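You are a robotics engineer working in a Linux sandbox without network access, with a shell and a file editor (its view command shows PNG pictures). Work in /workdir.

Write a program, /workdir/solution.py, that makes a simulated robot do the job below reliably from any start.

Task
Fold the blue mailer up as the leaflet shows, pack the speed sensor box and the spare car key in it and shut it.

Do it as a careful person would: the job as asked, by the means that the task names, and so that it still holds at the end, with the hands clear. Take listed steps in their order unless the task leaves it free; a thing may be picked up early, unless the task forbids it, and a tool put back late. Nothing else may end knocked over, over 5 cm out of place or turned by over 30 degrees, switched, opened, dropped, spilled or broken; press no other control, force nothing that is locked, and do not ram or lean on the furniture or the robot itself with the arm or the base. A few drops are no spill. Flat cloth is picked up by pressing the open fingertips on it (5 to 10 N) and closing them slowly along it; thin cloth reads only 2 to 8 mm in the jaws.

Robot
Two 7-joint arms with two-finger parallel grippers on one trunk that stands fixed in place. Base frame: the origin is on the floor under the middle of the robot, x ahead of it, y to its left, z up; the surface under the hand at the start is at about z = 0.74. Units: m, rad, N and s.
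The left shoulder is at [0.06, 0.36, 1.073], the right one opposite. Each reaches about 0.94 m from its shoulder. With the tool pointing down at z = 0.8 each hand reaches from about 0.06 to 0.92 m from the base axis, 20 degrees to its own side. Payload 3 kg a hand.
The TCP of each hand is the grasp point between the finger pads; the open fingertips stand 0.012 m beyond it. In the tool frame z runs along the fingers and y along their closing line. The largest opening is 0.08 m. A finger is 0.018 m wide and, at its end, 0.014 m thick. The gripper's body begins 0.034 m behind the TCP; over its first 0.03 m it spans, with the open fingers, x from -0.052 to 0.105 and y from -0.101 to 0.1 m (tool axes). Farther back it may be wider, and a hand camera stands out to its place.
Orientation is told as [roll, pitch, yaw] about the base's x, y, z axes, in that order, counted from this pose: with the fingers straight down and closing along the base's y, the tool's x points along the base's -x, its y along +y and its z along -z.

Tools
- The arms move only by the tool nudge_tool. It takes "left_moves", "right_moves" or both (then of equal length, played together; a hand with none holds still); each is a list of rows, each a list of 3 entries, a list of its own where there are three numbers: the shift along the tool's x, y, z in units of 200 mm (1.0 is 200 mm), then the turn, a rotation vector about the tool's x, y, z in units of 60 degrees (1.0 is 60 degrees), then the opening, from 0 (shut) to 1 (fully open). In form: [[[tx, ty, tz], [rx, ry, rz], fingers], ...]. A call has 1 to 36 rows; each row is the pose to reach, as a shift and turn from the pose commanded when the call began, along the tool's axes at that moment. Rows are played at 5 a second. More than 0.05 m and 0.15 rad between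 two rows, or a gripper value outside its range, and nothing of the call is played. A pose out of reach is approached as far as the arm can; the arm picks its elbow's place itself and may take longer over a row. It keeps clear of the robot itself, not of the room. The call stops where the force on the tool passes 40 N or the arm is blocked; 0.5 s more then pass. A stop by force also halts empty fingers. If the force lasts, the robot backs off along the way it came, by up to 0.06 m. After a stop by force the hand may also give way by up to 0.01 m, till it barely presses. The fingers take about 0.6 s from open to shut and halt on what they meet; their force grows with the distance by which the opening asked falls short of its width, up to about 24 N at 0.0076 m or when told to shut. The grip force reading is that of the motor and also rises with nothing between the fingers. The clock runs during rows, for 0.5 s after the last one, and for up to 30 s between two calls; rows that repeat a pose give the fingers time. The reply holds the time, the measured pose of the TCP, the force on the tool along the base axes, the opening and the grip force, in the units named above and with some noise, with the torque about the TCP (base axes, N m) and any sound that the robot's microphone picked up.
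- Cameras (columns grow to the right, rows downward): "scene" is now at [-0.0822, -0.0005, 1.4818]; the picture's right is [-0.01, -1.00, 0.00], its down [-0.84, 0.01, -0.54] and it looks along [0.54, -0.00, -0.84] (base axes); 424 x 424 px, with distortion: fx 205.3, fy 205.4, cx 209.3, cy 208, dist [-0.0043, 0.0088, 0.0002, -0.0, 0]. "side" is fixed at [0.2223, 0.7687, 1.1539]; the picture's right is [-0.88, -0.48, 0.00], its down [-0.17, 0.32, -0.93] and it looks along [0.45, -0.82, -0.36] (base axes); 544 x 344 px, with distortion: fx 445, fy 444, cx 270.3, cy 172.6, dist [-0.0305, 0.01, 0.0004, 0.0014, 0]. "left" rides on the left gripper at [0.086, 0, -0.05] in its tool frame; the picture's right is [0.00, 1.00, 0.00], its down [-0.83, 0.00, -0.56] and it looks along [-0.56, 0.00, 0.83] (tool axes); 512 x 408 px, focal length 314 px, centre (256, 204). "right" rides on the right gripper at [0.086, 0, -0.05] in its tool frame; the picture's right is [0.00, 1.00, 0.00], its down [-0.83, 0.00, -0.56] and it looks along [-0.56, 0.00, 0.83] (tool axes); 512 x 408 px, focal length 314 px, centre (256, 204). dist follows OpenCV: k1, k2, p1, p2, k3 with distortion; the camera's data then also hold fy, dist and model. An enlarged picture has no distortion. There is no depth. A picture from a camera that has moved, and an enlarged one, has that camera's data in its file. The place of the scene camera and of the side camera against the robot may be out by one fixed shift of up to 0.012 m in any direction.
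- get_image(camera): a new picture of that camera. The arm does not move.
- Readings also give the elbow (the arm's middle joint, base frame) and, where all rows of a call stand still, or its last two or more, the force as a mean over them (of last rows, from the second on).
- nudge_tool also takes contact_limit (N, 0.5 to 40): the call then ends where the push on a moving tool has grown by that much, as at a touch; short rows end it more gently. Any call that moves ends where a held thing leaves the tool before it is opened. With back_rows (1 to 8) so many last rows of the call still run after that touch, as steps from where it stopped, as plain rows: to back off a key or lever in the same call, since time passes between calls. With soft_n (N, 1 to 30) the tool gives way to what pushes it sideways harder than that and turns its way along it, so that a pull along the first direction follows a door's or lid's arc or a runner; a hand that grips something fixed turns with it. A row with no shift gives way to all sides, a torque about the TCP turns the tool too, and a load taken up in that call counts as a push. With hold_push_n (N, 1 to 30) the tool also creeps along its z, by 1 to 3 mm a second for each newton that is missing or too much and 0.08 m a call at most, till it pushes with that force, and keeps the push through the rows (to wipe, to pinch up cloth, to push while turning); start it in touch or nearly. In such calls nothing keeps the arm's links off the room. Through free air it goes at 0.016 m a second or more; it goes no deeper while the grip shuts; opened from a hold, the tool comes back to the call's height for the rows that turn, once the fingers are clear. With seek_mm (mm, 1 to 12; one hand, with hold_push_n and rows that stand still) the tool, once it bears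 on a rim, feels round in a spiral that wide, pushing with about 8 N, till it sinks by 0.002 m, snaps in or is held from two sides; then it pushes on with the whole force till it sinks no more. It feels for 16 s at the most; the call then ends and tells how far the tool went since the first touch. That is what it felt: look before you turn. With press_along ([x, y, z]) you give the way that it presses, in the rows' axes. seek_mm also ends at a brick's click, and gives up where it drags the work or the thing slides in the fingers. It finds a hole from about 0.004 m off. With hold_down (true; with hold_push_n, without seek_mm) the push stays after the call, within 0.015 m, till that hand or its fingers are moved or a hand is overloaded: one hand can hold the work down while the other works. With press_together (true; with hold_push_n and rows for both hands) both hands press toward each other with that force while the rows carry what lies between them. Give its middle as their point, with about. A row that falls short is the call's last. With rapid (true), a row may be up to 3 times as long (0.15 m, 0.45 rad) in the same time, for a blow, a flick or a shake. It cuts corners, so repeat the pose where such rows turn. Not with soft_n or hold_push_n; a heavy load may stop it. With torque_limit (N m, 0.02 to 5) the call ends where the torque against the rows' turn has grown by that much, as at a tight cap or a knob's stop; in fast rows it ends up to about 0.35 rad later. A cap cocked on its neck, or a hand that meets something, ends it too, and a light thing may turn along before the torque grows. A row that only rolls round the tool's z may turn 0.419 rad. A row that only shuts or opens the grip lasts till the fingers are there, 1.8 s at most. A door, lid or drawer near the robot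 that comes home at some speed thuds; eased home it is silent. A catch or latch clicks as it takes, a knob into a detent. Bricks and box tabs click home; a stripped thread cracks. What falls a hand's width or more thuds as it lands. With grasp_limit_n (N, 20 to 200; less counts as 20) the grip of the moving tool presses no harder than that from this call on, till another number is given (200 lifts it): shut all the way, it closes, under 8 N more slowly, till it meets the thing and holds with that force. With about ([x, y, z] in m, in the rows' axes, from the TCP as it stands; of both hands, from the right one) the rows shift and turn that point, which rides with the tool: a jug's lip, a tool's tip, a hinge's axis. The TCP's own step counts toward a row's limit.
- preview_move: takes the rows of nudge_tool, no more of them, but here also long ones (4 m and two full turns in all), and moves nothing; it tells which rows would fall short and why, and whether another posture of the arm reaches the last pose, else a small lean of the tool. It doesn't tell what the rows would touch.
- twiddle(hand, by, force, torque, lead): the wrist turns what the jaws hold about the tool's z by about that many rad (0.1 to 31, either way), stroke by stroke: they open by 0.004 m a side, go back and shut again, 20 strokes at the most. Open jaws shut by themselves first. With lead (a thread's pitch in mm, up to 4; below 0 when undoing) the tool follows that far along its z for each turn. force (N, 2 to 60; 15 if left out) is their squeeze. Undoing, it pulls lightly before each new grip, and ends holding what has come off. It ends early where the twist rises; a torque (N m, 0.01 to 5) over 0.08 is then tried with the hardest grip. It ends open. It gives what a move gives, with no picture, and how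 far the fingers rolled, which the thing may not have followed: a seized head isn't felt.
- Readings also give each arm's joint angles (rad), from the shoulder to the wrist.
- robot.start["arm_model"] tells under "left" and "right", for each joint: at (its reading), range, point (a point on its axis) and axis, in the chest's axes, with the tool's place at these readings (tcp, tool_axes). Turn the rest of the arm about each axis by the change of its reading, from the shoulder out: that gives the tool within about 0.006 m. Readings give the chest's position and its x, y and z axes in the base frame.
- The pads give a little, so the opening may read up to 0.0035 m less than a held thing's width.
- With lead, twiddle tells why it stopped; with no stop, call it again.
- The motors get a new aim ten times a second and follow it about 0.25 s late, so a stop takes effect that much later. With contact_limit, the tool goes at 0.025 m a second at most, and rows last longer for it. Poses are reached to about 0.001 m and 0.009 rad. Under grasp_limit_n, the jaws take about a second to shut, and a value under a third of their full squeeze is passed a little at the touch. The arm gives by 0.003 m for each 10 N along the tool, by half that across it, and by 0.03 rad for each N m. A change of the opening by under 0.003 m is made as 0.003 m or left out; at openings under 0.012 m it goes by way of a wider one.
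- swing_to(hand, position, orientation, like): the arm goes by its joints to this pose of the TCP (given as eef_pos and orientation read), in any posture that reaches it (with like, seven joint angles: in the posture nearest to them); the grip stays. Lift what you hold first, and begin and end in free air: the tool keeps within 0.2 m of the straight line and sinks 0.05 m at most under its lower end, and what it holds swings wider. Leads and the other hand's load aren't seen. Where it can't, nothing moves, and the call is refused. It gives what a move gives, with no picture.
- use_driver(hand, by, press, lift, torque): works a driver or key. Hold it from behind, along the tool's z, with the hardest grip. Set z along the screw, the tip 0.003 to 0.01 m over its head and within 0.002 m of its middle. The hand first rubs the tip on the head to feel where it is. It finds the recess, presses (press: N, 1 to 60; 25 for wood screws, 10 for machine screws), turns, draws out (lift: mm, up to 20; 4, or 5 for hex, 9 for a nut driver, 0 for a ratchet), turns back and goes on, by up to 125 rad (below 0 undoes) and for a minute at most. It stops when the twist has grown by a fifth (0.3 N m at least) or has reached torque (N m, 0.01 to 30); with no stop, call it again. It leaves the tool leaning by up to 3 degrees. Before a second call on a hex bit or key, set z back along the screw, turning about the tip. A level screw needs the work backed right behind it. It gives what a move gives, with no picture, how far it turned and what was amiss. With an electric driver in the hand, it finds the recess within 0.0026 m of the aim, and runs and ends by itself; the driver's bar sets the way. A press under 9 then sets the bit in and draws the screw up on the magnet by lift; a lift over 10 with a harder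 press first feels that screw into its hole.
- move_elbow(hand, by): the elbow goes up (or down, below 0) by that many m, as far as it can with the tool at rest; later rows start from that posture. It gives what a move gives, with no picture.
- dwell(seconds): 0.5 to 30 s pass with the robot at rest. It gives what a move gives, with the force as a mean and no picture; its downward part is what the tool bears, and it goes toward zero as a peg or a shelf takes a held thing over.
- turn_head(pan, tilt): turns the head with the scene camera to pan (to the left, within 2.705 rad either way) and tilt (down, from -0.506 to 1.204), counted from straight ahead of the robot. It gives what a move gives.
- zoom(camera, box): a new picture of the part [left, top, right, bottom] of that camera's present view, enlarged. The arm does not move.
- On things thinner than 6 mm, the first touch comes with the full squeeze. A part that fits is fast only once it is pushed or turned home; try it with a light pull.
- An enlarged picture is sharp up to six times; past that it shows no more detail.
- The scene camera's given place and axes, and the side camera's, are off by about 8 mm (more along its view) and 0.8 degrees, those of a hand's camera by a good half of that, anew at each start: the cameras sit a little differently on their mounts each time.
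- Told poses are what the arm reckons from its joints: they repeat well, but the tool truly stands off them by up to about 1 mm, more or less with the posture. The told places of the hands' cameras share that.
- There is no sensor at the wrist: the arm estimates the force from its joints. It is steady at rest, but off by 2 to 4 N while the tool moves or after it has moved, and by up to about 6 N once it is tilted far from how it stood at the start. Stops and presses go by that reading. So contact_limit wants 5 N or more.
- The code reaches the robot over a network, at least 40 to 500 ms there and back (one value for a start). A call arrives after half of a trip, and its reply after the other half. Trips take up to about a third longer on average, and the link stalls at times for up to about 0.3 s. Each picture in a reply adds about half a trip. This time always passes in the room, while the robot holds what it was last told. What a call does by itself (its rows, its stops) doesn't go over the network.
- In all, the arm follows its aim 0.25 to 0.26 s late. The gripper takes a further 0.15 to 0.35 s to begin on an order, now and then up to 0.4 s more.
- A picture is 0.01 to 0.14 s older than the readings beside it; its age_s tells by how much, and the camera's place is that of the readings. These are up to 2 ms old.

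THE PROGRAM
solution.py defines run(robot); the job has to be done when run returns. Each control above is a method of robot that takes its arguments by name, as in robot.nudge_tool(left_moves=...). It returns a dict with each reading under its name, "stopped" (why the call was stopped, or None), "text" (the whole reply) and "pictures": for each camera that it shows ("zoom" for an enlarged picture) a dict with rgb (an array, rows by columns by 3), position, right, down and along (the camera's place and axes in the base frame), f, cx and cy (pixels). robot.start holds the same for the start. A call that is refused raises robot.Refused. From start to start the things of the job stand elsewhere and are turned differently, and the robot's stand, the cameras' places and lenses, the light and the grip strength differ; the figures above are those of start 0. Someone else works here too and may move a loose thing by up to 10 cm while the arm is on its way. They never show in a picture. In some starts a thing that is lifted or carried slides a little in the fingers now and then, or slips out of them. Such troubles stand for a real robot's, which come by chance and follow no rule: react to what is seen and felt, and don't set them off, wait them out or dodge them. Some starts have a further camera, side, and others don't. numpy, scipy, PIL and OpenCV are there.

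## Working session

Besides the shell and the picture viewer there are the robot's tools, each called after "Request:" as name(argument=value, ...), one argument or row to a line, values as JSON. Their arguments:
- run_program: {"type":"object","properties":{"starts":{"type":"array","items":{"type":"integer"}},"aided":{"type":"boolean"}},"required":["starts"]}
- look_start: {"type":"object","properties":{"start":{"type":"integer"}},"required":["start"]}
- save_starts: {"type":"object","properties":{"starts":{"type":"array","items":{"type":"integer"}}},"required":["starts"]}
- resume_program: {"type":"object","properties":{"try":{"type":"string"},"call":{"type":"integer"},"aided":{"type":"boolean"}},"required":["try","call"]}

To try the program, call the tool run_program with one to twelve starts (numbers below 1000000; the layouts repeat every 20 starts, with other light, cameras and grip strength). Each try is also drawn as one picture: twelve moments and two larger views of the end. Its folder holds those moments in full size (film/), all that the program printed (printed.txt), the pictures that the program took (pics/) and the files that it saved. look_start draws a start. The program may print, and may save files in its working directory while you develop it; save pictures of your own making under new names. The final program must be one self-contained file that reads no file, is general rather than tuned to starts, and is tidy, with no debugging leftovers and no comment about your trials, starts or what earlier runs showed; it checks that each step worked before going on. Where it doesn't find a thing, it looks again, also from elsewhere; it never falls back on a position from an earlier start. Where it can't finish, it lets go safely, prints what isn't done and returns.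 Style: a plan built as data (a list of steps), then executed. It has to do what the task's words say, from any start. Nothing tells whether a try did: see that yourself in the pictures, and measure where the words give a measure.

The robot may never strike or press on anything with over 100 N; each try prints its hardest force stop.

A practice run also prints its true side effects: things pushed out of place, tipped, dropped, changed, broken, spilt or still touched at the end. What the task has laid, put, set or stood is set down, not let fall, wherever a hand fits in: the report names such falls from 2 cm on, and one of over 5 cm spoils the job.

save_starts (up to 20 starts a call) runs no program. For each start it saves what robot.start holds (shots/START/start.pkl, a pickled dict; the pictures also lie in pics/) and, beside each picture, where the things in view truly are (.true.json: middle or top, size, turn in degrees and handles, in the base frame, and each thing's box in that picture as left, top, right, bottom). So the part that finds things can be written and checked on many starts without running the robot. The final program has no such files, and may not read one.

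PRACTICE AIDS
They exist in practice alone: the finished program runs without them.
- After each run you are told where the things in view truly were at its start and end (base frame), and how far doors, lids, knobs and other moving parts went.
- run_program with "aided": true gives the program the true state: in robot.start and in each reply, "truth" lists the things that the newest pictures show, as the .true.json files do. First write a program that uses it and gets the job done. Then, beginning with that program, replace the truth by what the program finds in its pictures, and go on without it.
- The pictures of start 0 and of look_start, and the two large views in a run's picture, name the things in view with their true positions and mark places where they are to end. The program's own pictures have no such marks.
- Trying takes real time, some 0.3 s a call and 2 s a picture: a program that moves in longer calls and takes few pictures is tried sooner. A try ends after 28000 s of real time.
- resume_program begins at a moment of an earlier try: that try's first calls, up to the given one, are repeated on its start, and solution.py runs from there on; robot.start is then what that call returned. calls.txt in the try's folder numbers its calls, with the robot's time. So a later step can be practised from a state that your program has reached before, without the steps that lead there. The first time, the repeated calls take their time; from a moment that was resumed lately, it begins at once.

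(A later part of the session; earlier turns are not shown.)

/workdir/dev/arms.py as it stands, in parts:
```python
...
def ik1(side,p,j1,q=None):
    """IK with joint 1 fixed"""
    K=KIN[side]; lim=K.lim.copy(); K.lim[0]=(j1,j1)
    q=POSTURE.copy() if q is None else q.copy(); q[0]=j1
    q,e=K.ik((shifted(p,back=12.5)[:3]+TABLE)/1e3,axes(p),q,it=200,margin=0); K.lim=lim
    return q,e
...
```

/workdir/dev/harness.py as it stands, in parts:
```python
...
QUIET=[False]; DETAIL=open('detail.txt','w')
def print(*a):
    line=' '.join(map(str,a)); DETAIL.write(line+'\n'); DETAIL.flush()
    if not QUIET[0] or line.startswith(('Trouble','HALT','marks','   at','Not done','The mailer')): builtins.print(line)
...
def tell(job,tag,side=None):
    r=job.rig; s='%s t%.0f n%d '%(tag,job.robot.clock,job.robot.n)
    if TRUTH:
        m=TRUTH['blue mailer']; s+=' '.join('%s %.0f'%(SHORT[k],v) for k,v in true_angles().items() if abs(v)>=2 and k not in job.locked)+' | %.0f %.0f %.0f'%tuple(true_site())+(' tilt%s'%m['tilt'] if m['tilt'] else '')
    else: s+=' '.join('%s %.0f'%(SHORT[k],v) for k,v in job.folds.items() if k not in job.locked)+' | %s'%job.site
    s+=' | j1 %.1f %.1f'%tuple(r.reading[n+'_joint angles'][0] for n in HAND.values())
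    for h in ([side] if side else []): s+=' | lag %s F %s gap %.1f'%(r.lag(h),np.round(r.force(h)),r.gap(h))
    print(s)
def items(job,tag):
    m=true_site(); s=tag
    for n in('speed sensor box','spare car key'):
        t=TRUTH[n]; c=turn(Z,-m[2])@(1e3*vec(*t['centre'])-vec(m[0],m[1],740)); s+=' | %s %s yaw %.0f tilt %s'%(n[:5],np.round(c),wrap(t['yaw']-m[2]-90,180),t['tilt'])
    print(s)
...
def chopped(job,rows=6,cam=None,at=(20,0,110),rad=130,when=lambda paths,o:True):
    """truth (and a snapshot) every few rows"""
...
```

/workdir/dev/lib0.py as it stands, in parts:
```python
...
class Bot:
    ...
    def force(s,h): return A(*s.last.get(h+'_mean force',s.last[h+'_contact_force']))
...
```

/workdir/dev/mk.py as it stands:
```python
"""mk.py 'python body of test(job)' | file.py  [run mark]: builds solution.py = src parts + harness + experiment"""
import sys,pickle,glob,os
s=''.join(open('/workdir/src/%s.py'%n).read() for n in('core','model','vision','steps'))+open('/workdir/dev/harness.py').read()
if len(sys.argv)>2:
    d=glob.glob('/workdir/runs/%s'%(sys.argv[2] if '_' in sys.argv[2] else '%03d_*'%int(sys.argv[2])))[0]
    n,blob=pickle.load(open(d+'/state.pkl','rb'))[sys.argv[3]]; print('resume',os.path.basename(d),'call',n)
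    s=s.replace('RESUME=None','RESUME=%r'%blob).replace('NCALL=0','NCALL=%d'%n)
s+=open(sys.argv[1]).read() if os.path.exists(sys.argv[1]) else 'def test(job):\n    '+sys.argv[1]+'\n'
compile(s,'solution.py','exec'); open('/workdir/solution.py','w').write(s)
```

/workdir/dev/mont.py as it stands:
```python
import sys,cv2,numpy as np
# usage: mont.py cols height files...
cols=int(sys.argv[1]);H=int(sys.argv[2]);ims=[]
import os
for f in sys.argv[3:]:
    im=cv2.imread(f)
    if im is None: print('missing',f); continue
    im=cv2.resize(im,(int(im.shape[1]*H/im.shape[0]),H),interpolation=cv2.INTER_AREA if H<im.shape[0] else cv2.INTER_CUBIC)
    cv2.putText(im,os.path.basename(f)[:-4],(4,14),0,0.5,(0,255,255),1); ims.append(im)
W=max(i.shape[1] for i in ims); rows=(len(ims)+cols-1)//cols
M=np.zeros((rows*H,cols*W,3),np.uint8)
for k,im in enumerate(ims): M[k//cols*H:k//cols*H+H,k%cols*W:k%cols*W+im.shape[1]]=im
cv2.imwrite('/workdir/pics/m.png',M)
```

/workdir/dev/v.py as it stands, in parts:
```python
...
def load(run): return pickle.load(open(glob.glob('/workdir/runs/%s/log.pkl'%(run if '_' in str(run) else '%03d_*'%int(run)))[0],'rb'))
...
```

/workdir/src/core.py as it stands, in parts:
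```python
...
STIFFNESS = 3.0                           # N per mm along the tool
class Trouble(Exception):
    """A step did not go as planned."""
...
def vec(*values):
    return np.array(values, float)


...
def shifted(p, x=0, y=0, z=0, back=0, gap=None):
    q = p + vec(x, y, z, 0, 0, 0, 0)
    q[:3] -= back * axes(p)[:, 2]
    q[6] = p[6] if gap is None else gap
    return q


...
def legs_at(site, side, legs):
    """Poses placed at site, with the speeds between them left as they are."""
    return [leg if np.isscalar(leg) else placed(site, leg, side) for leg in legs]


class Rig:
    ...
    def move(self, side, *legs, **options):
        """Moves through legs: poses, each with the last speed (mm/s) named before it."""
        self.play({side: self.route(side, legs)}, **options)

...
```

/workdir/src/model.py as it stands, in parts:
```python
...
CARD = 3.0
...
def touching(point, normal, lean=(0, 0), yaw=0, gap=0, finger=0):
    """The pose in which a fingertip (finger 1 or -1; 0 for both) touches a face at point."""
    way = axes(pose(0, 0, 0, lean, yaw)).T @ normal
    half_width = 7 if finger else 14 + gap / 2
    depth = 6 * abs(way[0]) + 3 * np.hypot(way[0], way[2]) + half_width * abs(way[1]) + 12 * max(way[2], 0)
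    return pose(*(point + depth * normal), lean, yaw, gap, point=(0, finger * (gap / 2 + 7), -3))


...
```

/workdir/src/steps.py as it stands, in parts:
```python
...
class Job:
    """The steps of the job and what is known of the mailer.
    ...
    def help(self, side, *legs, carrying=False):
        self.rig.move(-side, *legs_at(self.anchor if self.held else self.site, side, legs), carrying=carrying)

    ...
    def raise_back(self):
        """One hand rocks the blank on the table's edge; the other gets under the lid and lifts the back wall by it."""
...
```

```bash
cd /workdir && cat > /tmp/q.py <<'EOF'
import pickle,glob,numpy as np,json
np.set_printoptions(precision=1,suppress=True,linewidth=200)
for d in sorted(glob.glob('runs/081*')+glob.glob('runs/079*')+glob.glob('runs/077*')):
    try: L=pickle.load(open(d+'/log.pkl','rb'))
    except Exception: continue
    Q=[e for e in L if e[0]=='q' and e[2]==4]
    if len(Q)<9: continue
    print(d[5:],' '.join('%s'%np.round(e[6]).astype(int) for e in Q[4:9]),np.array(Q[7][4]))
EOF
python3 /tmp/q.py
```

```text
077_start10 [0 2 1] [0 2 1] [-1  0 -2] [ 1 -3 20] [ 1 -3 20] [ 0.9  0.6 -0.3  2.2 -1.2  0.1  1.9]
077_start12 [-3  2  1] [-3  2  1] [-4  1  1] [-2 -3 14] [-2 -3 13] [ 0.8  0.6 -0.1  2.1 -1.4  0.2  2. ]
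077_start6 [0 0 0] [1 0 1] [ 0 -2 -1] [-2 -4 16] [-1 -4 16] [ 1.3  0.7 -0.6  2.3 -0.9 -0.1  1.8]
077_start7 [-3  0  1] [-4  0  1] [-2  0  0] [-3 -3 17] [-3 -4 17] [ 1.4  0.7 -0.7  2.3 -0.9 -0.1  1.8]
077_start8 [-3  0  1] [-4  1  1] [ 0  1 -1] [ 0 -2 14] [ 0 -1 14] [ 0.4  0.6  0.2  2.1 -1.5  0.4  2. ]
079_start10 [-2  0  0] [-2  0  0] [ 0  0 -1] [ 0 -4 17] [ 0 -4 17] [ 0.8  0.6 -0.2  2.1 -1.3  0.2  2. ]
079_start15 [-1 -2  2] [-1 -1  2] [-1 -3 -1] [-1 -6 17] [ 0 -5 17] [ 0.5  0.6  0.1  2.1 -1.5  0.3  2. ]
079_start17 [0 2 1] [-1  1  1] [-1 -1  0] [-1 -3 16] [-1 -4 17] [ 1.4  0.7 -0.7  2.3 -0.8 -0.1  1.7]
079_start18 [ 0 -1  2] [0 0 2] [-1 -1 -2] [-1 -3 16] [ 1 -3 17] [ 1.4  0.7 -0.7  2.3 -0.8 -0.1  1.7]
081_start13 [-2 -1  2] [-2 -1  2] [-2 -1 -1] [-2 -2 17] [-2 -2 17] [ 1.4  0.7 -0.7  2.3 -0.9 -0.1  1.8]
081_start22 [-1  0  2] [-1  0  2] [-2 -1  1] [-2  0  6] [-2  0  6] [ 1.3  0.7 -0.7  2.3 -0.9 -0.1  1.8]
081_start26 [1 0 3] [1 0 3] [ 0 -1  2] [ 1 -4 19] [ 1 -5 19] [ 1.4  0.7 -0.7  2.3 -0.8 -0.1  1.7]
081_start27 [1 0 4] [1 1 4] [0 0 0] [ 1 -2 18] [-1 -4 18] [ 1.3  0.7 -0.6  2.3 -1.1 -0.   1.9]
081_start32 [-1 -2  3] [-1 -1  3] [-1 -1  1] [-3 -3  5] [-3 -3  5] [ 0.7  0.6 -0.1  2.1 -1.4  0.2  2. ]
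```

View /workdir/runs/081_start22/w1_scene.png

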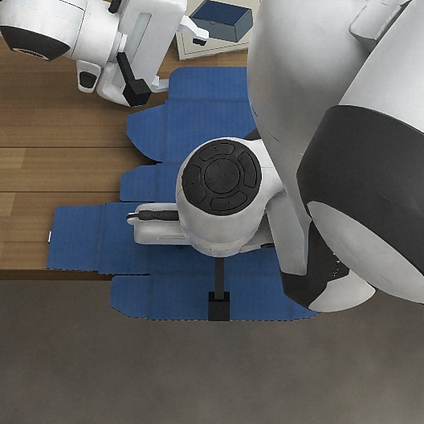

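```bash
cd /workdir && cat > dev/x.py <<'EOF'
def test(job):
    old=job.lean_on
    def lean(side,p,force):
        chopped(job,rows=2,cam='side',at=(30,0,20),rad=150)
        old(side,p,force)
        raise Trouble('end')
    job.lean_on=lean
    job.raise_back()
EOF
python3 dev/mk.py dev/x.py 081_start22 4; ls runs/081_start22/*.png | head
```

```text
resume 081_start22 call 88
runs/081_start22/film.png
runs/081_start22/w1_scene.png
runs/081_start22/w1_side.png
```

Request:
resume_program(
  try="081_start22",
  call=88,
  aided=true,
)

```text
start 22: the program crashed; ended at 191 s after 42 calls; force stops 0; side effects: pp mailer is still touched; pp mailer flap is still touched; picture: runs/082_start22/film.png
truly, at the start (base frame, m): blue mailer middle [0.603, -0.074, 0.741], turned 109.0 degrees; speed sensor box middle [0.507, 0.34, 0.75], turned 98.0 degrees; blue mailer inside top [0.599, -0.075, 0.743], turned 109.0 degrees; spare car key middle [0.63, -0.375, 0.748], turned -103.0 degrees; blue mailer left lid wing middle [0.481, -0.22, 0.741], turned to 0.0 degrees (shut 90.0, open 0.0); blue mailer left back ear middle [0.562, -0.201, 0.741], turned to 0.0 degrees (shut 90.0, open 0.0); blue mailer left inner wall middle [0.663, -0.25, 0.741], turned to -0.0 degrees (shut 90.0, open 0.0); blue mailer left wall top middle [0.652, -0.219, 0.741], turned to -0.0 degrees (shut 90.0, open 0.0); blue mailer left outer wall middle [0.641, -0.186, 0.741], turned to -0.0 degrees (shut 90.0, open 0.0); blue mailer right inner wall middle [0.543, 0.102, 0.741], turned to -0.0 degrees (shut 90.0, open 0.0); blue mailer right wall top middle [0.554, 0.071, 0.741], turned to -0.0 degrees (shut 90.0, open 0.0); blue mailer right outer wall middle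 [0.565, 0.039, 0.741], turned to -0.0 degrees (shut 90.0, open 0.0); blue mailer right back ear middle [0.492, 0.002, 0.741], turned to 0.0 degrees (shut 90.0, open 0.0); blue mailer lid middle [0.449, -0.126, 0.741], turned to -0.0 degrees (shut 90.0, open 0.0); blue mailer right front ear middle [0.645, 0.054, 0.741], turned to -0.0 degrees (shut 90.0, open 0.0); blue mailer back wall middle [0.525, -0.1, 0.741], turned to -0.0 degrees (shut 90.0, open 0.0)
truly, at the end (base frame, m): blue mailer middle [0.458, -0.011, 0.741], turned -90.0 degrees; speed sensor box middle [0.624, 0.439, 0.75], turned 180.0 degrees; blue mailer inside top [0.462, -0.011, 0.743], turned -90.0 degrees; spare car key middle [0.505, -0.442, 0.748], turned -90.0 degrees; blue mailer tuck flap middle [0.689, -0.012, 0.796], turned to 1.1 degrees (shut 90.0, open 0.0); blue mailer front wall middle [0.377, -0.01, 0.741], turned to -1.5 degrees (shut 90.0, open 0.0); blue mailer back wall middle [0.54, -0.011, 0.747], turned to 11.1 degrees (shut 90.0, open 0.0); blue mailer lid middle [0.617, -0.012, 0.77], turned to 8.6 degrees (shut 90.0, open 0.0); blue mailer left lid wing middle [0.617, 0.088, 0.77], turned to 0.0 degrees (shut 90.0, open 0.0); blue mailer left outer wall middle [0.459, 0.108, 0.742], turned to 0.0 degrees (shut 90.0, open 0.0); blue mailer right outer wall middle [0.458, -0.13, 0.742], turned to 0.0 degrees (shut 90.0, open 0.0); blue mailer left front ear middle [0.378, 0.097, 0.74], turned to -0.6 degrees (shut 90.0, open 0.0); blue mailer right front ear middle [0.377, -0.118, 0.741], turned to 0.1 degrees (shut 90.0, open 0.0); blue mailer left back ear middle [0.539, 0.096, 0.747], turned to 0.0 degrees (shut 90.0, open 0.0); blue mailer right back ear middle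 [0.538, -0.119, 0.747], turned to 0.2 degrees (shut 90.0, open 0.0); blue mailer left wall top middle [0.459, 0.142, 0.742], turned to 0.0 degrees (shut 90.0, open 0.0)
truly, parts that move: blue mailer left lid wing turns from 90 (shut) to 0 (open) degrees: 0 at the start, 0 to 0 on the way, 0 at the end; blue mailer left back ear turns from 90 (shut) to 0 (open) degrees: 0 at the start, 0 to 0.1 on the way, 0 at the end; blue mailer left inner wall turns from 90 (shut) to 0 (open) degrees: -0 at the start, -0 to -0 on the way, 0 at the end; blue mailer left wall top turns from 90 (shut) to 0 (open) degrees: -0 at the start, -0 to -0 on the way, 0 at the end; blue mailer left outer wall turns from 90 (shut) to 0 (open) degrees: -0 at the start, -0 to -0 on the way, 0 at the end; blue mailer right inner wall turns from 90 (shut) to 0 (open) degrees: -0 at the start, -0 to -0 on the way, 0 at the end; blue mailer right wall top turns from 90 (shut) to 0 (open) degrees: -0 at the start, -0 to 0.1 on the way, 0.1 at the end; blue mailer right outer wall turns from 90 (shut) to 0 (open) degrees: -0 at the start, -0 to -0 on the way, 0 at the end
   fit mis 0.000 err [ 1.   0.1 -0.3] 
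  t01 t179 n101  | 457 -11 0 tilt12 | j1 -0.2 1.1 | lag [ 0.1 -0.4  0.7] F [-1.  0.  2.] gap 80.0
  t02 t180 n104 back 4 lid 3 | 458 -11 0 tilt7 | j1 -0.2 1.2 | lag [-0.2 -0.2  0.8] F [-2. -0.  4.] gap 80.0
  t03 t182 n107 back 6 lid 4 | 458 -11 0 tilt6 | j1 -0.2 1.2 | lag [-0.3 -0.2  1.6] F [-1.  0.  5.] gap 80.0
  t04 t183 n110 back 8 lid 6 | 458 -11 0 tilt3 | j1 -0.2 1.3 | lag [ 0.  -0.1  1.4] F [-2. -1.  7.] gap 80.0
  t05 t184 n113 back 9 lid 7 | 458 -11 0 tilt2 | j1 -0.2 1.3 | lag [ 0.4 -0.1  2.6] F [-2. -1.  8.] gap 80.0
  t06 t186 n116 back 11 lid 8 | 458 -11 0 | j1 -0.2 1.3 | lag [0.3 0.1 2.9] F [ 0. -0.  9.] gap 80.0
  t07 t187 n119 back 11 lid 8 | 458 -11 0 | j1 -0.2 1.3 | lag [0.3 0.1 4.5] F [ 0. -1. 12.] gap 80.0
  t08 t188 n122 back 11 lid 9 | 458 -11 0 | j1 -0.2 1.4 | lag [0.2 0.3 6. ] F [-1. -1. 16.] gap 80.0
  t09 t190 n125 back 11 lid 9 | 458 -11 0 | j1 -0.2 1.4 | lag [0.2 0.3 6.7] F [-2. -1. 16.] gap 80.0
HALT Trouble('end')
   at [('run', 1443), ('test', 1509), ('raise_back', 1013), ('lean', 1507)]
halt t190 n126 back 11 lid 9 | 458 -11 0 | j1 -0.2 1.4 | lag [-0.  -0.3 -0.1] F [-1. -3. -0.] gap 80.0
halt t190 n126 back 11 lid 9 | 458 -11 0 | j1 -0.2 1.4 | lag [0.2 0.3 6.7] F [-2. -1. 16.] gap 80.0
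Traceback (most recent call last):
  File "solution.py", line 1454, in run
    mark(job,'end'); pickle.dump(LOG,open('log.pkl','wb')); print('marks',' '.join('%s:%d'%(k,v[0]) for k,v in MARKS.items()))
    ~~~~^^^^^^^^^^^
  File "solution.py", line 1427, in mark
    MARKS[name]=(job.robot.n,pickle.dumps(dict(backdrop=packdrop(job.backdrop),table=job.rig.table,aim=job.rig.aim,truth=TRUTH,reading={k:v for k,v in job.rig.reading.items() if k not in('pictures','truth','text','arm_model')},**{k:v for k,v in job.__dict__.items() if k not in('rig','robot','scene','backdrop') and (k!='load' or not v)})))
                             ~~~~~~~~~~~~^^^^^^^^^^^^^^^^^^^^^^^^^^^^^^^^^^^^^^^^^^^^^^^^^^^^^^^^^^^^^^^^^^^^^^^^^^^^^^^^^^^^^^^^^^^^^^^^^^^^^^^^^^^^^^^^^^^^^^^^^^^^^^^^^^^^^^^^^^^^^^^^^^^^^^^^^^^^^^^^^^^^^^^^^^^^^^^^^^^^^^^^^^^^^^^^^^^^^^^^^^^^^^^^^^^^^^^^^^^^^^^^^^^^^^^^^^^^^^^^^^^^^^^^^^^^^^^^^^^^^^^^^^^^^^^^^^^^^^^^^^^^^^^^^^^^^^^^^^
AttributeError: Can't get local object 'test.<locals>.lean'
```

```bash
cd /workdir && cat > dev/x.py <<'EOF'
def lean(job,side,p,force):
    for name,q in (('A',p),('B',touching(vec(-10,0,CARD),Z,lean=(-25,0),gap=30)),('C',touching(vec(-22,0,CARD),Z,lean=(-15,0),gap=80)),('A',p)):
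        out=''
        for i in range(12):
            job.help(side,shifted(q,z=20),60,shifted(q,z=5+0.13*i))
            try:
                job.rig.move(-side,*legs_at(job.site,side,[4,shifted(q,z=-force/STIFFNESS)]),contact_limit=27); out+=' %.0f'%job.rig.force(-side)[2]
            except Trouble as t: out+=' S%s'%re.findall(r'row (\d+)',str(t))[0]
            job.help(side,40,shifted(q,z=10))
        job.robot.get_image(camera='scene'); tell(job,'HALT '+name+out)
    raise Trouble('end')
def test(job):
    QUIET[0]=True
    Job.lean_on=lean
    job.raise_back()
EOF
python3 dev/mk.py dev/x.py 081_start22 4
```

```text
resume 081_start22 call 88
```

Request:
resume_program(
  try="081_start22",
  call=88,
  aided=true,
)

```text
start 22: the program ran to its end; ended at 237 s after 45 calls; force stops 1, the hardest at 40 N; side effects: pp mailer is still touched; pp mailer flap is still touched; picture: runs/083_start22/film.png
truly, at the start (base frame, m): blue mailer middle [0.603, -0.074, 0.741], turned 109.0 degrees; speed sensor box middle [0.507, 0.34, 0.75], turned 98.0 degrees; blue mailer inside top [0.599, -0.075, 0.743], turned 109.0 degrees; spare car key middle [0.63, -0.375, 0.748], turned -103.0 degrees; blue mailer left lid wing middle [0.481, -0.22, 0.741], turned to 0.0 degrees (shut 90.0, open 0.0); blue mailer left back ear middle [0.562, -0.201, 0.741], turned to 0.0 degrees (shut 90.0, open 0.0); blue mailer left inner wall middle [0.663, -0.25, 0.741], turned to -0.0 degrees (shut 90.0, open 0.0); blue mailer left wall top middle [0.652, -0.219, 0.741], turned to -0.0 degrees (shut 90.0, open 0.0); blue mailer left outer wall middle [0.641, -0.186, 0.741], turned to -0.0 degrees (shut 90.0, open 0.0); blue mailer right inner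 wall middle [0.543, 0.102, 0.741], turned to -0.0 degrees (shut 90.0, open 0.0); blue mailer right wall top middle [0.554, 0.071, 0.741], turned to -0.0 degrees (shut 90.0, open 0.0); blue mailer right outer wall middle [0.565, 0.039, 0.741], turned to -0.0 degrees (shut 90.0, open 0.0); blue mailer right back ear middle [0.492, 0.002, 0.741], turned to 0.0 degrees (shut 90.0, open 0.0); blue mailer lid middle [0.449, -0.126, 0.741], turned to -0.0 degrees (shut 90.0, open 0.0); blue mailer right front ear middle [0.645, 0.054, 0.741], turned to -0.0 degrees (shut 90.0, open 0.0); blue mailer back wall middle [0.525, -0.1, 0.741], turned to -0.0 degrees (shut 90.0, open 0.0)
truly, at the end (base frame, m): blue mailer middle [0.448, -0.009, 0.743], turned -90.0 degrees; speed sensor box middle [0.624, 0.439, 0.75], turned 180.0 degrees; blue mailer inside top [0.452, -0.009, 0.745], turned -90.0 degrees; spare car key middle [0.505, -0.442, 0.748], turned -90.0 degrees; blue mailer tuck flap middle [0.681, -0.009, 0.794], turned to 1.6 degrees (shut 90.0, open 0.0); blue mailer back wall middle [0.53, -0.009, 0.751], turned to 7.4 degrees (shut 90.0, open 0.0); blue mailer front wall middle [0.367, -0.009, 0.738], turned to -1.4 degrees (shut 90.0, open 0.0); blue mailer right outer wall middle [0.448, -0.128, 0.743], turned to 0.0 degrees (shut 90.0, open 0.0); blue mailer left outer wall middle [0.448, 0.11, 0.743], turned to -0.0 degrees (shut 90.0, open 0.0); blue mailer lid middle [0.608, -0.009, 0.771], turned to 6.4 degrees (shut 90.0, open 0.0); blue mailer left lid wing middle [0.608, 0.09, 0.771], turned to 0.0 degrees (shut 90.0, open 0.0); blue mailer right back ear middle [0.528, -0.117, 0.751], turned to 0.1 degrees (shut 90.0, open 0.0); blue mailer left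 back ear middle [0.528, 0.098, 0.751], turned to 0.0 degrees (shut 90.0, open 0.0); blue mailer right front ear middle [0.368, -0.117, 0.739], turned to 0.1 degrees (shut 90.0, open 0.0); blue mailer left front ear middle [0.368, 0.098, 0.738], turned to -0.6 degrees (shut 90.0, open 0.0); blue mailer right wall top middle [0.448, -0.162, 0.743], turned to 0.1 degrees (shut 90.0, open 0.0)
truly, parts that move: blue mailer left lid wing turns from 90 (shut) to 0 (open) degrees: 0 at the start, 0 to 0 on the way, 0 at the end; blue mailer left back ear turns from 90 (shut) to 0 (open) degrees: 0 at the start, 0 to 0 on the way, 0 at the end; blue mailer left inner wall turns from 90 (shut) to 0 (open) degrees: -0 at the start, -0 to -0 on the way, 0 at the end; blue mailer left wall top turns from 90 (shut) to 0 (open) degrees: -0 at the start, -0 to -0 on the way, 0 at the end; blue mailer left outer wall turns from 90 (shut) to 0 (open) degrees: -0 at the start, -0 to -0 on the way, -0 at the end; blue mailer right inner wall turns from 90 (shut) to 0 (open) degrees: -0 at the start, -0 to -0 on the way, 0 at the end; blue mailer right wall top turns from 90 (shut) to 0 (open) degrees: -0 at the start, -0 to 0.1 on the way, 0.1 at the end; blue mailer right outer wall turns from 90 (shut) to 0 (open) degrees: -0 at the start, -0 to -0 on the way, 0 at the end
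HALT Trouble('stopped in row 2 (right hand): the force on the tool passed its limit at 40 N (the readings are from after the stop); the commanded pose is now the measured one')
   at [('lean', 1510), ('help', 769), ('move', 215), ('play', 205)]
marks end:133
```

```bash
cd /workdir && sed -n 1510p solution.py; tail -12 runs/083_start22/detail.txt | cut -c1-170; cat > /tmp/q.py <<'EOF'
import pickle,glob,numpy as np,json
np.set_printoptions(precision=2,suppress=True,linewidth=200)
L=pickle.load(open('runs/083_start22/log.pkl','rb'))
for e in [e for e in L if e[0]=='q'][-8:]: print(e[1],np.array(e[4]),np.round(e[6]))
s=pickle.load(open('shots/2/start.pkl','rb'))
print([j['range'] for j in s['arm_model']['right']['joints']] if 'joints' in s['arm_model']['right'] else s['arm_model']['right'])
EOF
python3 /tmp/q.py
```

```text
            job.help(side,40,shifted(q,z=10))
   fit mis 0.000 err [ 1.   0.1 -0.3] 
   [128] stopped: stopped in row 2 (right hand): the force on the tool passed its limit at 40 N (the readings are from after the stop); the commanded pose is now the me
HALT Trouble('stopped in row 2 (right hand): the force on the tool passed its limit at 40 N (the readings are from after the stop); the commanded pose is now the measured
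   at [('lean', 1510), ('help', 769), ('move', 215), ('play', 205)]
halt t236 n129 back 7 lid 6 | 448 -9 0 tilt3 | j1 -0.2 1.4 | lag [ 0.3  0.1 -0.1] F [-2. -3.  1.] gap 80.0
halt t236 n129 back 7 lid 6 | 448 -9 0 tilt3 | j1 -0.2 1.4 | lag [0. 0. 0.] F [-2.  0.  5.] gap 80.0
marks end:133
121 [ 1.4   0.69 -0.67  2.37 -0.68 -0.1   1.6 ] [-2. -3. 19.]
122 [ 1.4   0.65 -0.68  2.38 -0.68 -0.08  1.59] [-2.  1.  2.]
123 [ 1.4   0.67 -0.68  2.38 -0.68 -0.09  1.59] [-0.  1.  3.]
124 [ 1.41  0.69 -0.68  2.37 -0.67 -0.11  1.59] [ 1. -2. 19.]
125 [ 1.4   0.65 -0.68  2.38 -0.67 -0.08  1.58] [-0.  1.  1.]
126 [ 1.39  0.66 -0.67  2.37 -0.76 -0.08  1.66] [-1. -0.  1.]
127 [ 1.39  0.69 -0.67  2.36 -0.75 -0.1   1.66] [-2. -4. 17.]
128 [ 1.39  0.68 -0.67  2.36 -0.75 -0.09  1.65] [-2.  0.  5.]
{'at': [0.09058, -0.02426, 0.06615, 2.26614, 0.00209, 0.89954, 0.15481], 'range': [[-2.86234, 2.86234], [-1.72788, 1.72788], [-2.86234, 2.86234], [0.10472, 3.03687], [-2.86234, 2.86234], [-0.57596, 3.12414], [-3.64774, 2.07694]], 'point': [[0.06, -0.36, 0.0], [0.06, -0.36, 0.0], [0.0524, -0.3607, 0.3159], [0.1338, -0.3478, 0.3179], [0.4816, -0.2932, 0.1437], [0.4816, -0.2932, 0.1437], [0.5685, -0.2796, 0.0367]], 'axis': [[0.0, 0.0, 1.0], [-0.0904, 0.9959, 0.0], [-0.0241, -0.0022, 0.9997], [-0.156, 0.9878, -0.0016], [0.7736, 0.1211, -0.622], [-0.1547, 0.988, 0.0], [0.0, 0.0, -1.0]], 'slides': [False, False, False, False, False, False, False], 'tcp': [0.5685, -0.2796, -0.0633], 'tool_axes': [[-1.0, -0.0005, 0.0], [-0.0005, 1.0, 0.0], [0.0, 0.0, -1.0]]}
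```

```bash
cd /workdir && cat dev/kin.py | head -40; cat dev/arms.py | head -30
```

```text
import pickle
POSTURE=vec(-.35,-.15,.35,2.5,0,.8,0)
_s=open('/workdir/dev/lib0.py').read()
Rot=Rotation; A=vec
def skew(a): return np.array([[0,-a[2],a[1]],[a[2],0,-a[0]],[-a[1],a[0],0]])
def rv(R): return Rotation.from_matrix(R).as_rotvec()
exec(_s[_s.index('class Kin:'):_s.index('def frame(b)')])
_st=pickle.load(open('/workdir/shots/2/start.pkl','rb')); KIN={s:Kin(_st,h) for s,h in HAND.items()}
def joints(side,poses,q=None):
    q=POSTURE.copy() if q is None else q; out=[]
    for p in poses:
        q,e=KIN[side].ik((shifted(p,back=12.5)[:3]+TABLE)/1e3,axes(p),q,margin=0); out.append((q.copy(),e))
    return out
def dense(ps,n=6): return [a+(b-a)*t for a,b in zip(ps,ps[1:]) for t in np.linspace(0,1,n,endpoint=False)]+[ps[-1]]
exec(open('/workdir/dev/v.py').read()); exec(open('/workdir/dev/kin.py').read())
def ik1(side,p,j1,q=None):
    """IK with joint 1 fixed"""
    K=KIN[side]; lim=K.lim.copy(); K.lim[0]=(j1,j1)
    q=POSTURE.copy() if q is None else q.copy(); q[0]=j1
    q,e=K.ik((shifted(p,back=12.5)[:3]+TABLE)/1e3,axes(p),q,it=200,margin=0); K.lim=lim
    return q,e
def skel(side,q):
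    p,R,P,W=KIN[side].fk(q); P=P*1e3-TABLE; p=p*1e3-TABLE
    t=np.linalg.lstsq(np.c_[W[4],-W[5]],P[5]-P[4],rcond=None)[0]; wrist=P[4]+t[0]*W[4]
    t=np.linalg.lstsq(np.c_[W[0],-W[1]],P[1]-P[0],rcond=None)[0]; sh=P[0]+t[0]*W[0]
    elbow=P[3]+W[3]*((wrist-P[3])@W[3])
    return dict(tcp=p,R=R,wrist=wrist,a5=W[4],a6=W[5],sh=sh,elbow=elbow)
def caps(side,q):
    s=skel(side,q); w=s['wrist']; f=s['a5']*np.sign(s['a5']@(w-s['elbow']))
    n=np.cross(s['R'][:,2],s['tcp']-w); b=s['a6']*np.sign(s['a6']@n)*side*BS
    T=lambda *v:s['tcp']+s['R']@vec(*v)
    return {'cap':(w-10*b,w+78*b,52),'thin':(w+85*b,w+80*b-200*f,35),'fore':(w-210*f,w-384*f,60),'l7':(T(0,0,-110),T(0,0,-240),48),'l6':(w,T(0,0,-207),48),
            'palm':(T(0,-72,-66),T(0,72,-66),33),'cam':(T(86,0,-58),T(40,0,-100),26)}
BS=1
def segd(a,b,c,d):
    t=np.linspace(0,1,25)[:,None]; P=a+(b-a)*t; u=np.clip((P-c)@(d-c)/((d-c)@(d-c)),0,1)[:,None]
    return np.linalg.norm(P-(c+(d-c)*u),axis=1).min()
def clear(ql,qr):
    A_,B_=caps(1,ql),caps(-1,qr)
    return min((round(segd(a[0],a[1],b[0],b[1])-a[2]-b[2]),i,j) for i,a in A_.items() for j,b in B_.items())
```

```bash
cd /workdir && cat > /tmp/q.py <<'EOF'
exec(open('/workdir/dev/arms.py').read())
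np.set_printoptions(precision=2,suppress=True,linewidth=200)
def sig(side,q):
    p,R,P,W=KIN[side].fk(np.array(q)); J=np.r_[np.cross(W,p-P).T,0.3*W.T]
    # force error per unit joint torque error
    return np.linalg.svd(np.linalg.pinv(np.r_[np.cross(W,p-P).T,W.T].T)[:3],compute_uv=False)[0]
for q in ([1.39,.69,-.67,2.36,-.75,-.1,1.66],[0.7,0.6,-0.1,2.1,-1.4,0.2,2.0],[.27,.04,.08,2.1,0,1,.35]): print(sig(-1,q))
L=pickle.load(open('runs/081_start13/log.pkl','rb')); m={}
for e in L:
    if e[0]=='q': m[e[2]]=max(m.get(e[2],0),sig(1,e[3]),sig(-1,e[4]))
print({k:round(v,1) for k,v in m.items()})
for x in (455,560):
  for lean in((-25,0),(-20,0),(-25,10),(-20,15)):
    p=touching(vec(x,-10,3),Z,lean=lean,gap=80)
    print(x,lean,[ (j1,round(sig(-1,q),1),round(q[5],1)) for j1 in(-.5,0,.5,1,1.4) for q,e in [ik1(-1,p,j1)] if e<2e-3])
EOF
python3 /tmp/q.py
```

```text
6.70299074008463
8.243475318094672
4.7951365270807695
{'': np.float64(4.6), 0: np.float64(8.1), 1: np.float64(5.4), 2: np.float64(12.5), 3: np.float64(12.0), 4: np.float64(10.2), 5: np.float64(21.0), 6: np.float64(6.8), 7: np.float64(10.0), 8: np.float64(5.6), 9: np.float64(6.7), 10: np.float64(5.6), 11: np.float64(6.4), 12: np.float64(6.4), 13: np.float64(6.5), 14: np.float64(6.4), 15: np.float64(5.4), 16: np.float64(6.6), 17: np.float64(6.7), 18: np.float64(6.1), 19: np.float64(12.9)}
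455 (-25, 0) [(-0.5, np.float64(4.5), np.float64(1.2)), (1.4, np.float64(6.2), np.float64(-0.1))]
455 (-20, 0) [(-0.5, np.float64(4.5), np.float64(1.2)), (0, np.float64(5.2), np.float64(0.6)), (0.5, np.float64(7.3), np.float64(0.3)), (1, np.float64(8.8), np.float64(0.1)), (1.4, np.float64(6.6), np.float64(-0.0))]
455 (-25, 10) [(-0.5, np.float64(4.4), np.float64(1.7)), (0, np.float64(5.0), np.float64(0.9)), (0.5, np.float64(4.9), np.float64(0.6)), (1, np.float64(5.8), np.float64(0.3)), (1.4, np.float64(5.7), np.float64(0.2))]
455 (-20, 15) [(0, np.float64(5.1), np.float64(0.9)), (0.5, np.float64(4.5), np.float64(0.6)), (1, np.float64(4.9), np.float64(0.5)), (1.4, np.float64(5.3), np.float64(0.3))]
560 (-25, 0) [(-0.5, np.float64(4.7), np.float64(1.2)), (0, np.float64(5.0), np.float64(0.6)), (0.5, np.float64(7.0), np.float64(0.3)), (1, np.float64(6.2), np.float64(0.0)), (1.4, np.float64(7.1), np.float64(0.1))]
560 (-20, 0) [(-0.5, np.float64(4.7), np.float64(1.2)), (0, np.float64(5.1), np.float64(0.5)), (0.5, np.float64(6.4), np.float64(0.2)), (1, np.float64(5.0), np.float64(0.1)), (1.4, np.float64(5.8), np.float64(0.2))]
560 (-25, 10) [(-0.5, np.float64(4.7), np.float64(1.6)), (0, np.float64(5.0), np.float64(0.8)), (0.5, np.float64(5.1), np.float64(0.5)), (1, np.float64(5.7), np.float64(0.3)), (1.4, np.float64(5.1), np.float64(0.2))]
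560 (-20, 15) [(0, np.float64(5.2), np.float64(1.0)), (0.5, np.float64(5.0), np.float64(0.6)), (1, np.float64(5.3), np.float64(0.4)), (1.4, np.float64(5.3), np.float64(0.4))]
```

```bash
cd /workdir; python3 dev/mont.py 5 300 $(for s in $(seq 0 19); do ls shots/$s/pics/*scene.png | head -1; done); head -qn2 runs/081_*/detail.txt | cut -c1-120
```

```text
   fit mis 0.001 err [-5.3 -7.1 -0.9] 
   cal 8.5s [ 0.7  0.3 -0.2] [-11.2   0.6   3.8  -0.4  -0.2   0.6] [ 5.1  1.9  0.4  0.4 -0.3  0. ] [-0.2  1.8 -1.3 -0.1 
   fit mis 0.001 err [-0.5 -8.  -0.5] 
   cal 8.5s [ 0.6  0.7 -0.1] [ 3.7  7.4 -4.6 -0.5  0.7  0.2] [-3.1 -5.4 -9.2  0.1  0.1 -0.2] [ 0.7 -2.7  6.3  0.   0.   
   fit mis 0.008 err [-35.4  11.2   0.4] 
   cal 8.3s [-0.2 -0.  -0.1] [10.4 -8.8 14.7 -1.  -0.1 -0.5] [ 2.3 -4.2 -7.7  0.2  0.6 -0.2] [-1.9  2.5  9.8  0.1 -0.2 -
   fit mis 0.001 err [ 14.5 -23.9   0.1] 
   cal 7.6s [ 0.7  0.6 -0.7] [-14.4   9.1  13.5   0.    0.4  -0.9] [ 4.4 -1.7  4.1  0.1  0.7 -0.2] [-0.7  4.  -4.6  0.4 
   fit mis 0.003 err [ 1.6  6.4 -0.7] 
   cal 7.8s [ 0.6 -0.7 -0.3] [  7.1   6.  -11.4  -0.3   0.    0.4] [-3.5 -0.4 -0.8 -0.2 -0.6  0.4] [ 3.4  9.2 -0.4 -0.2 
```

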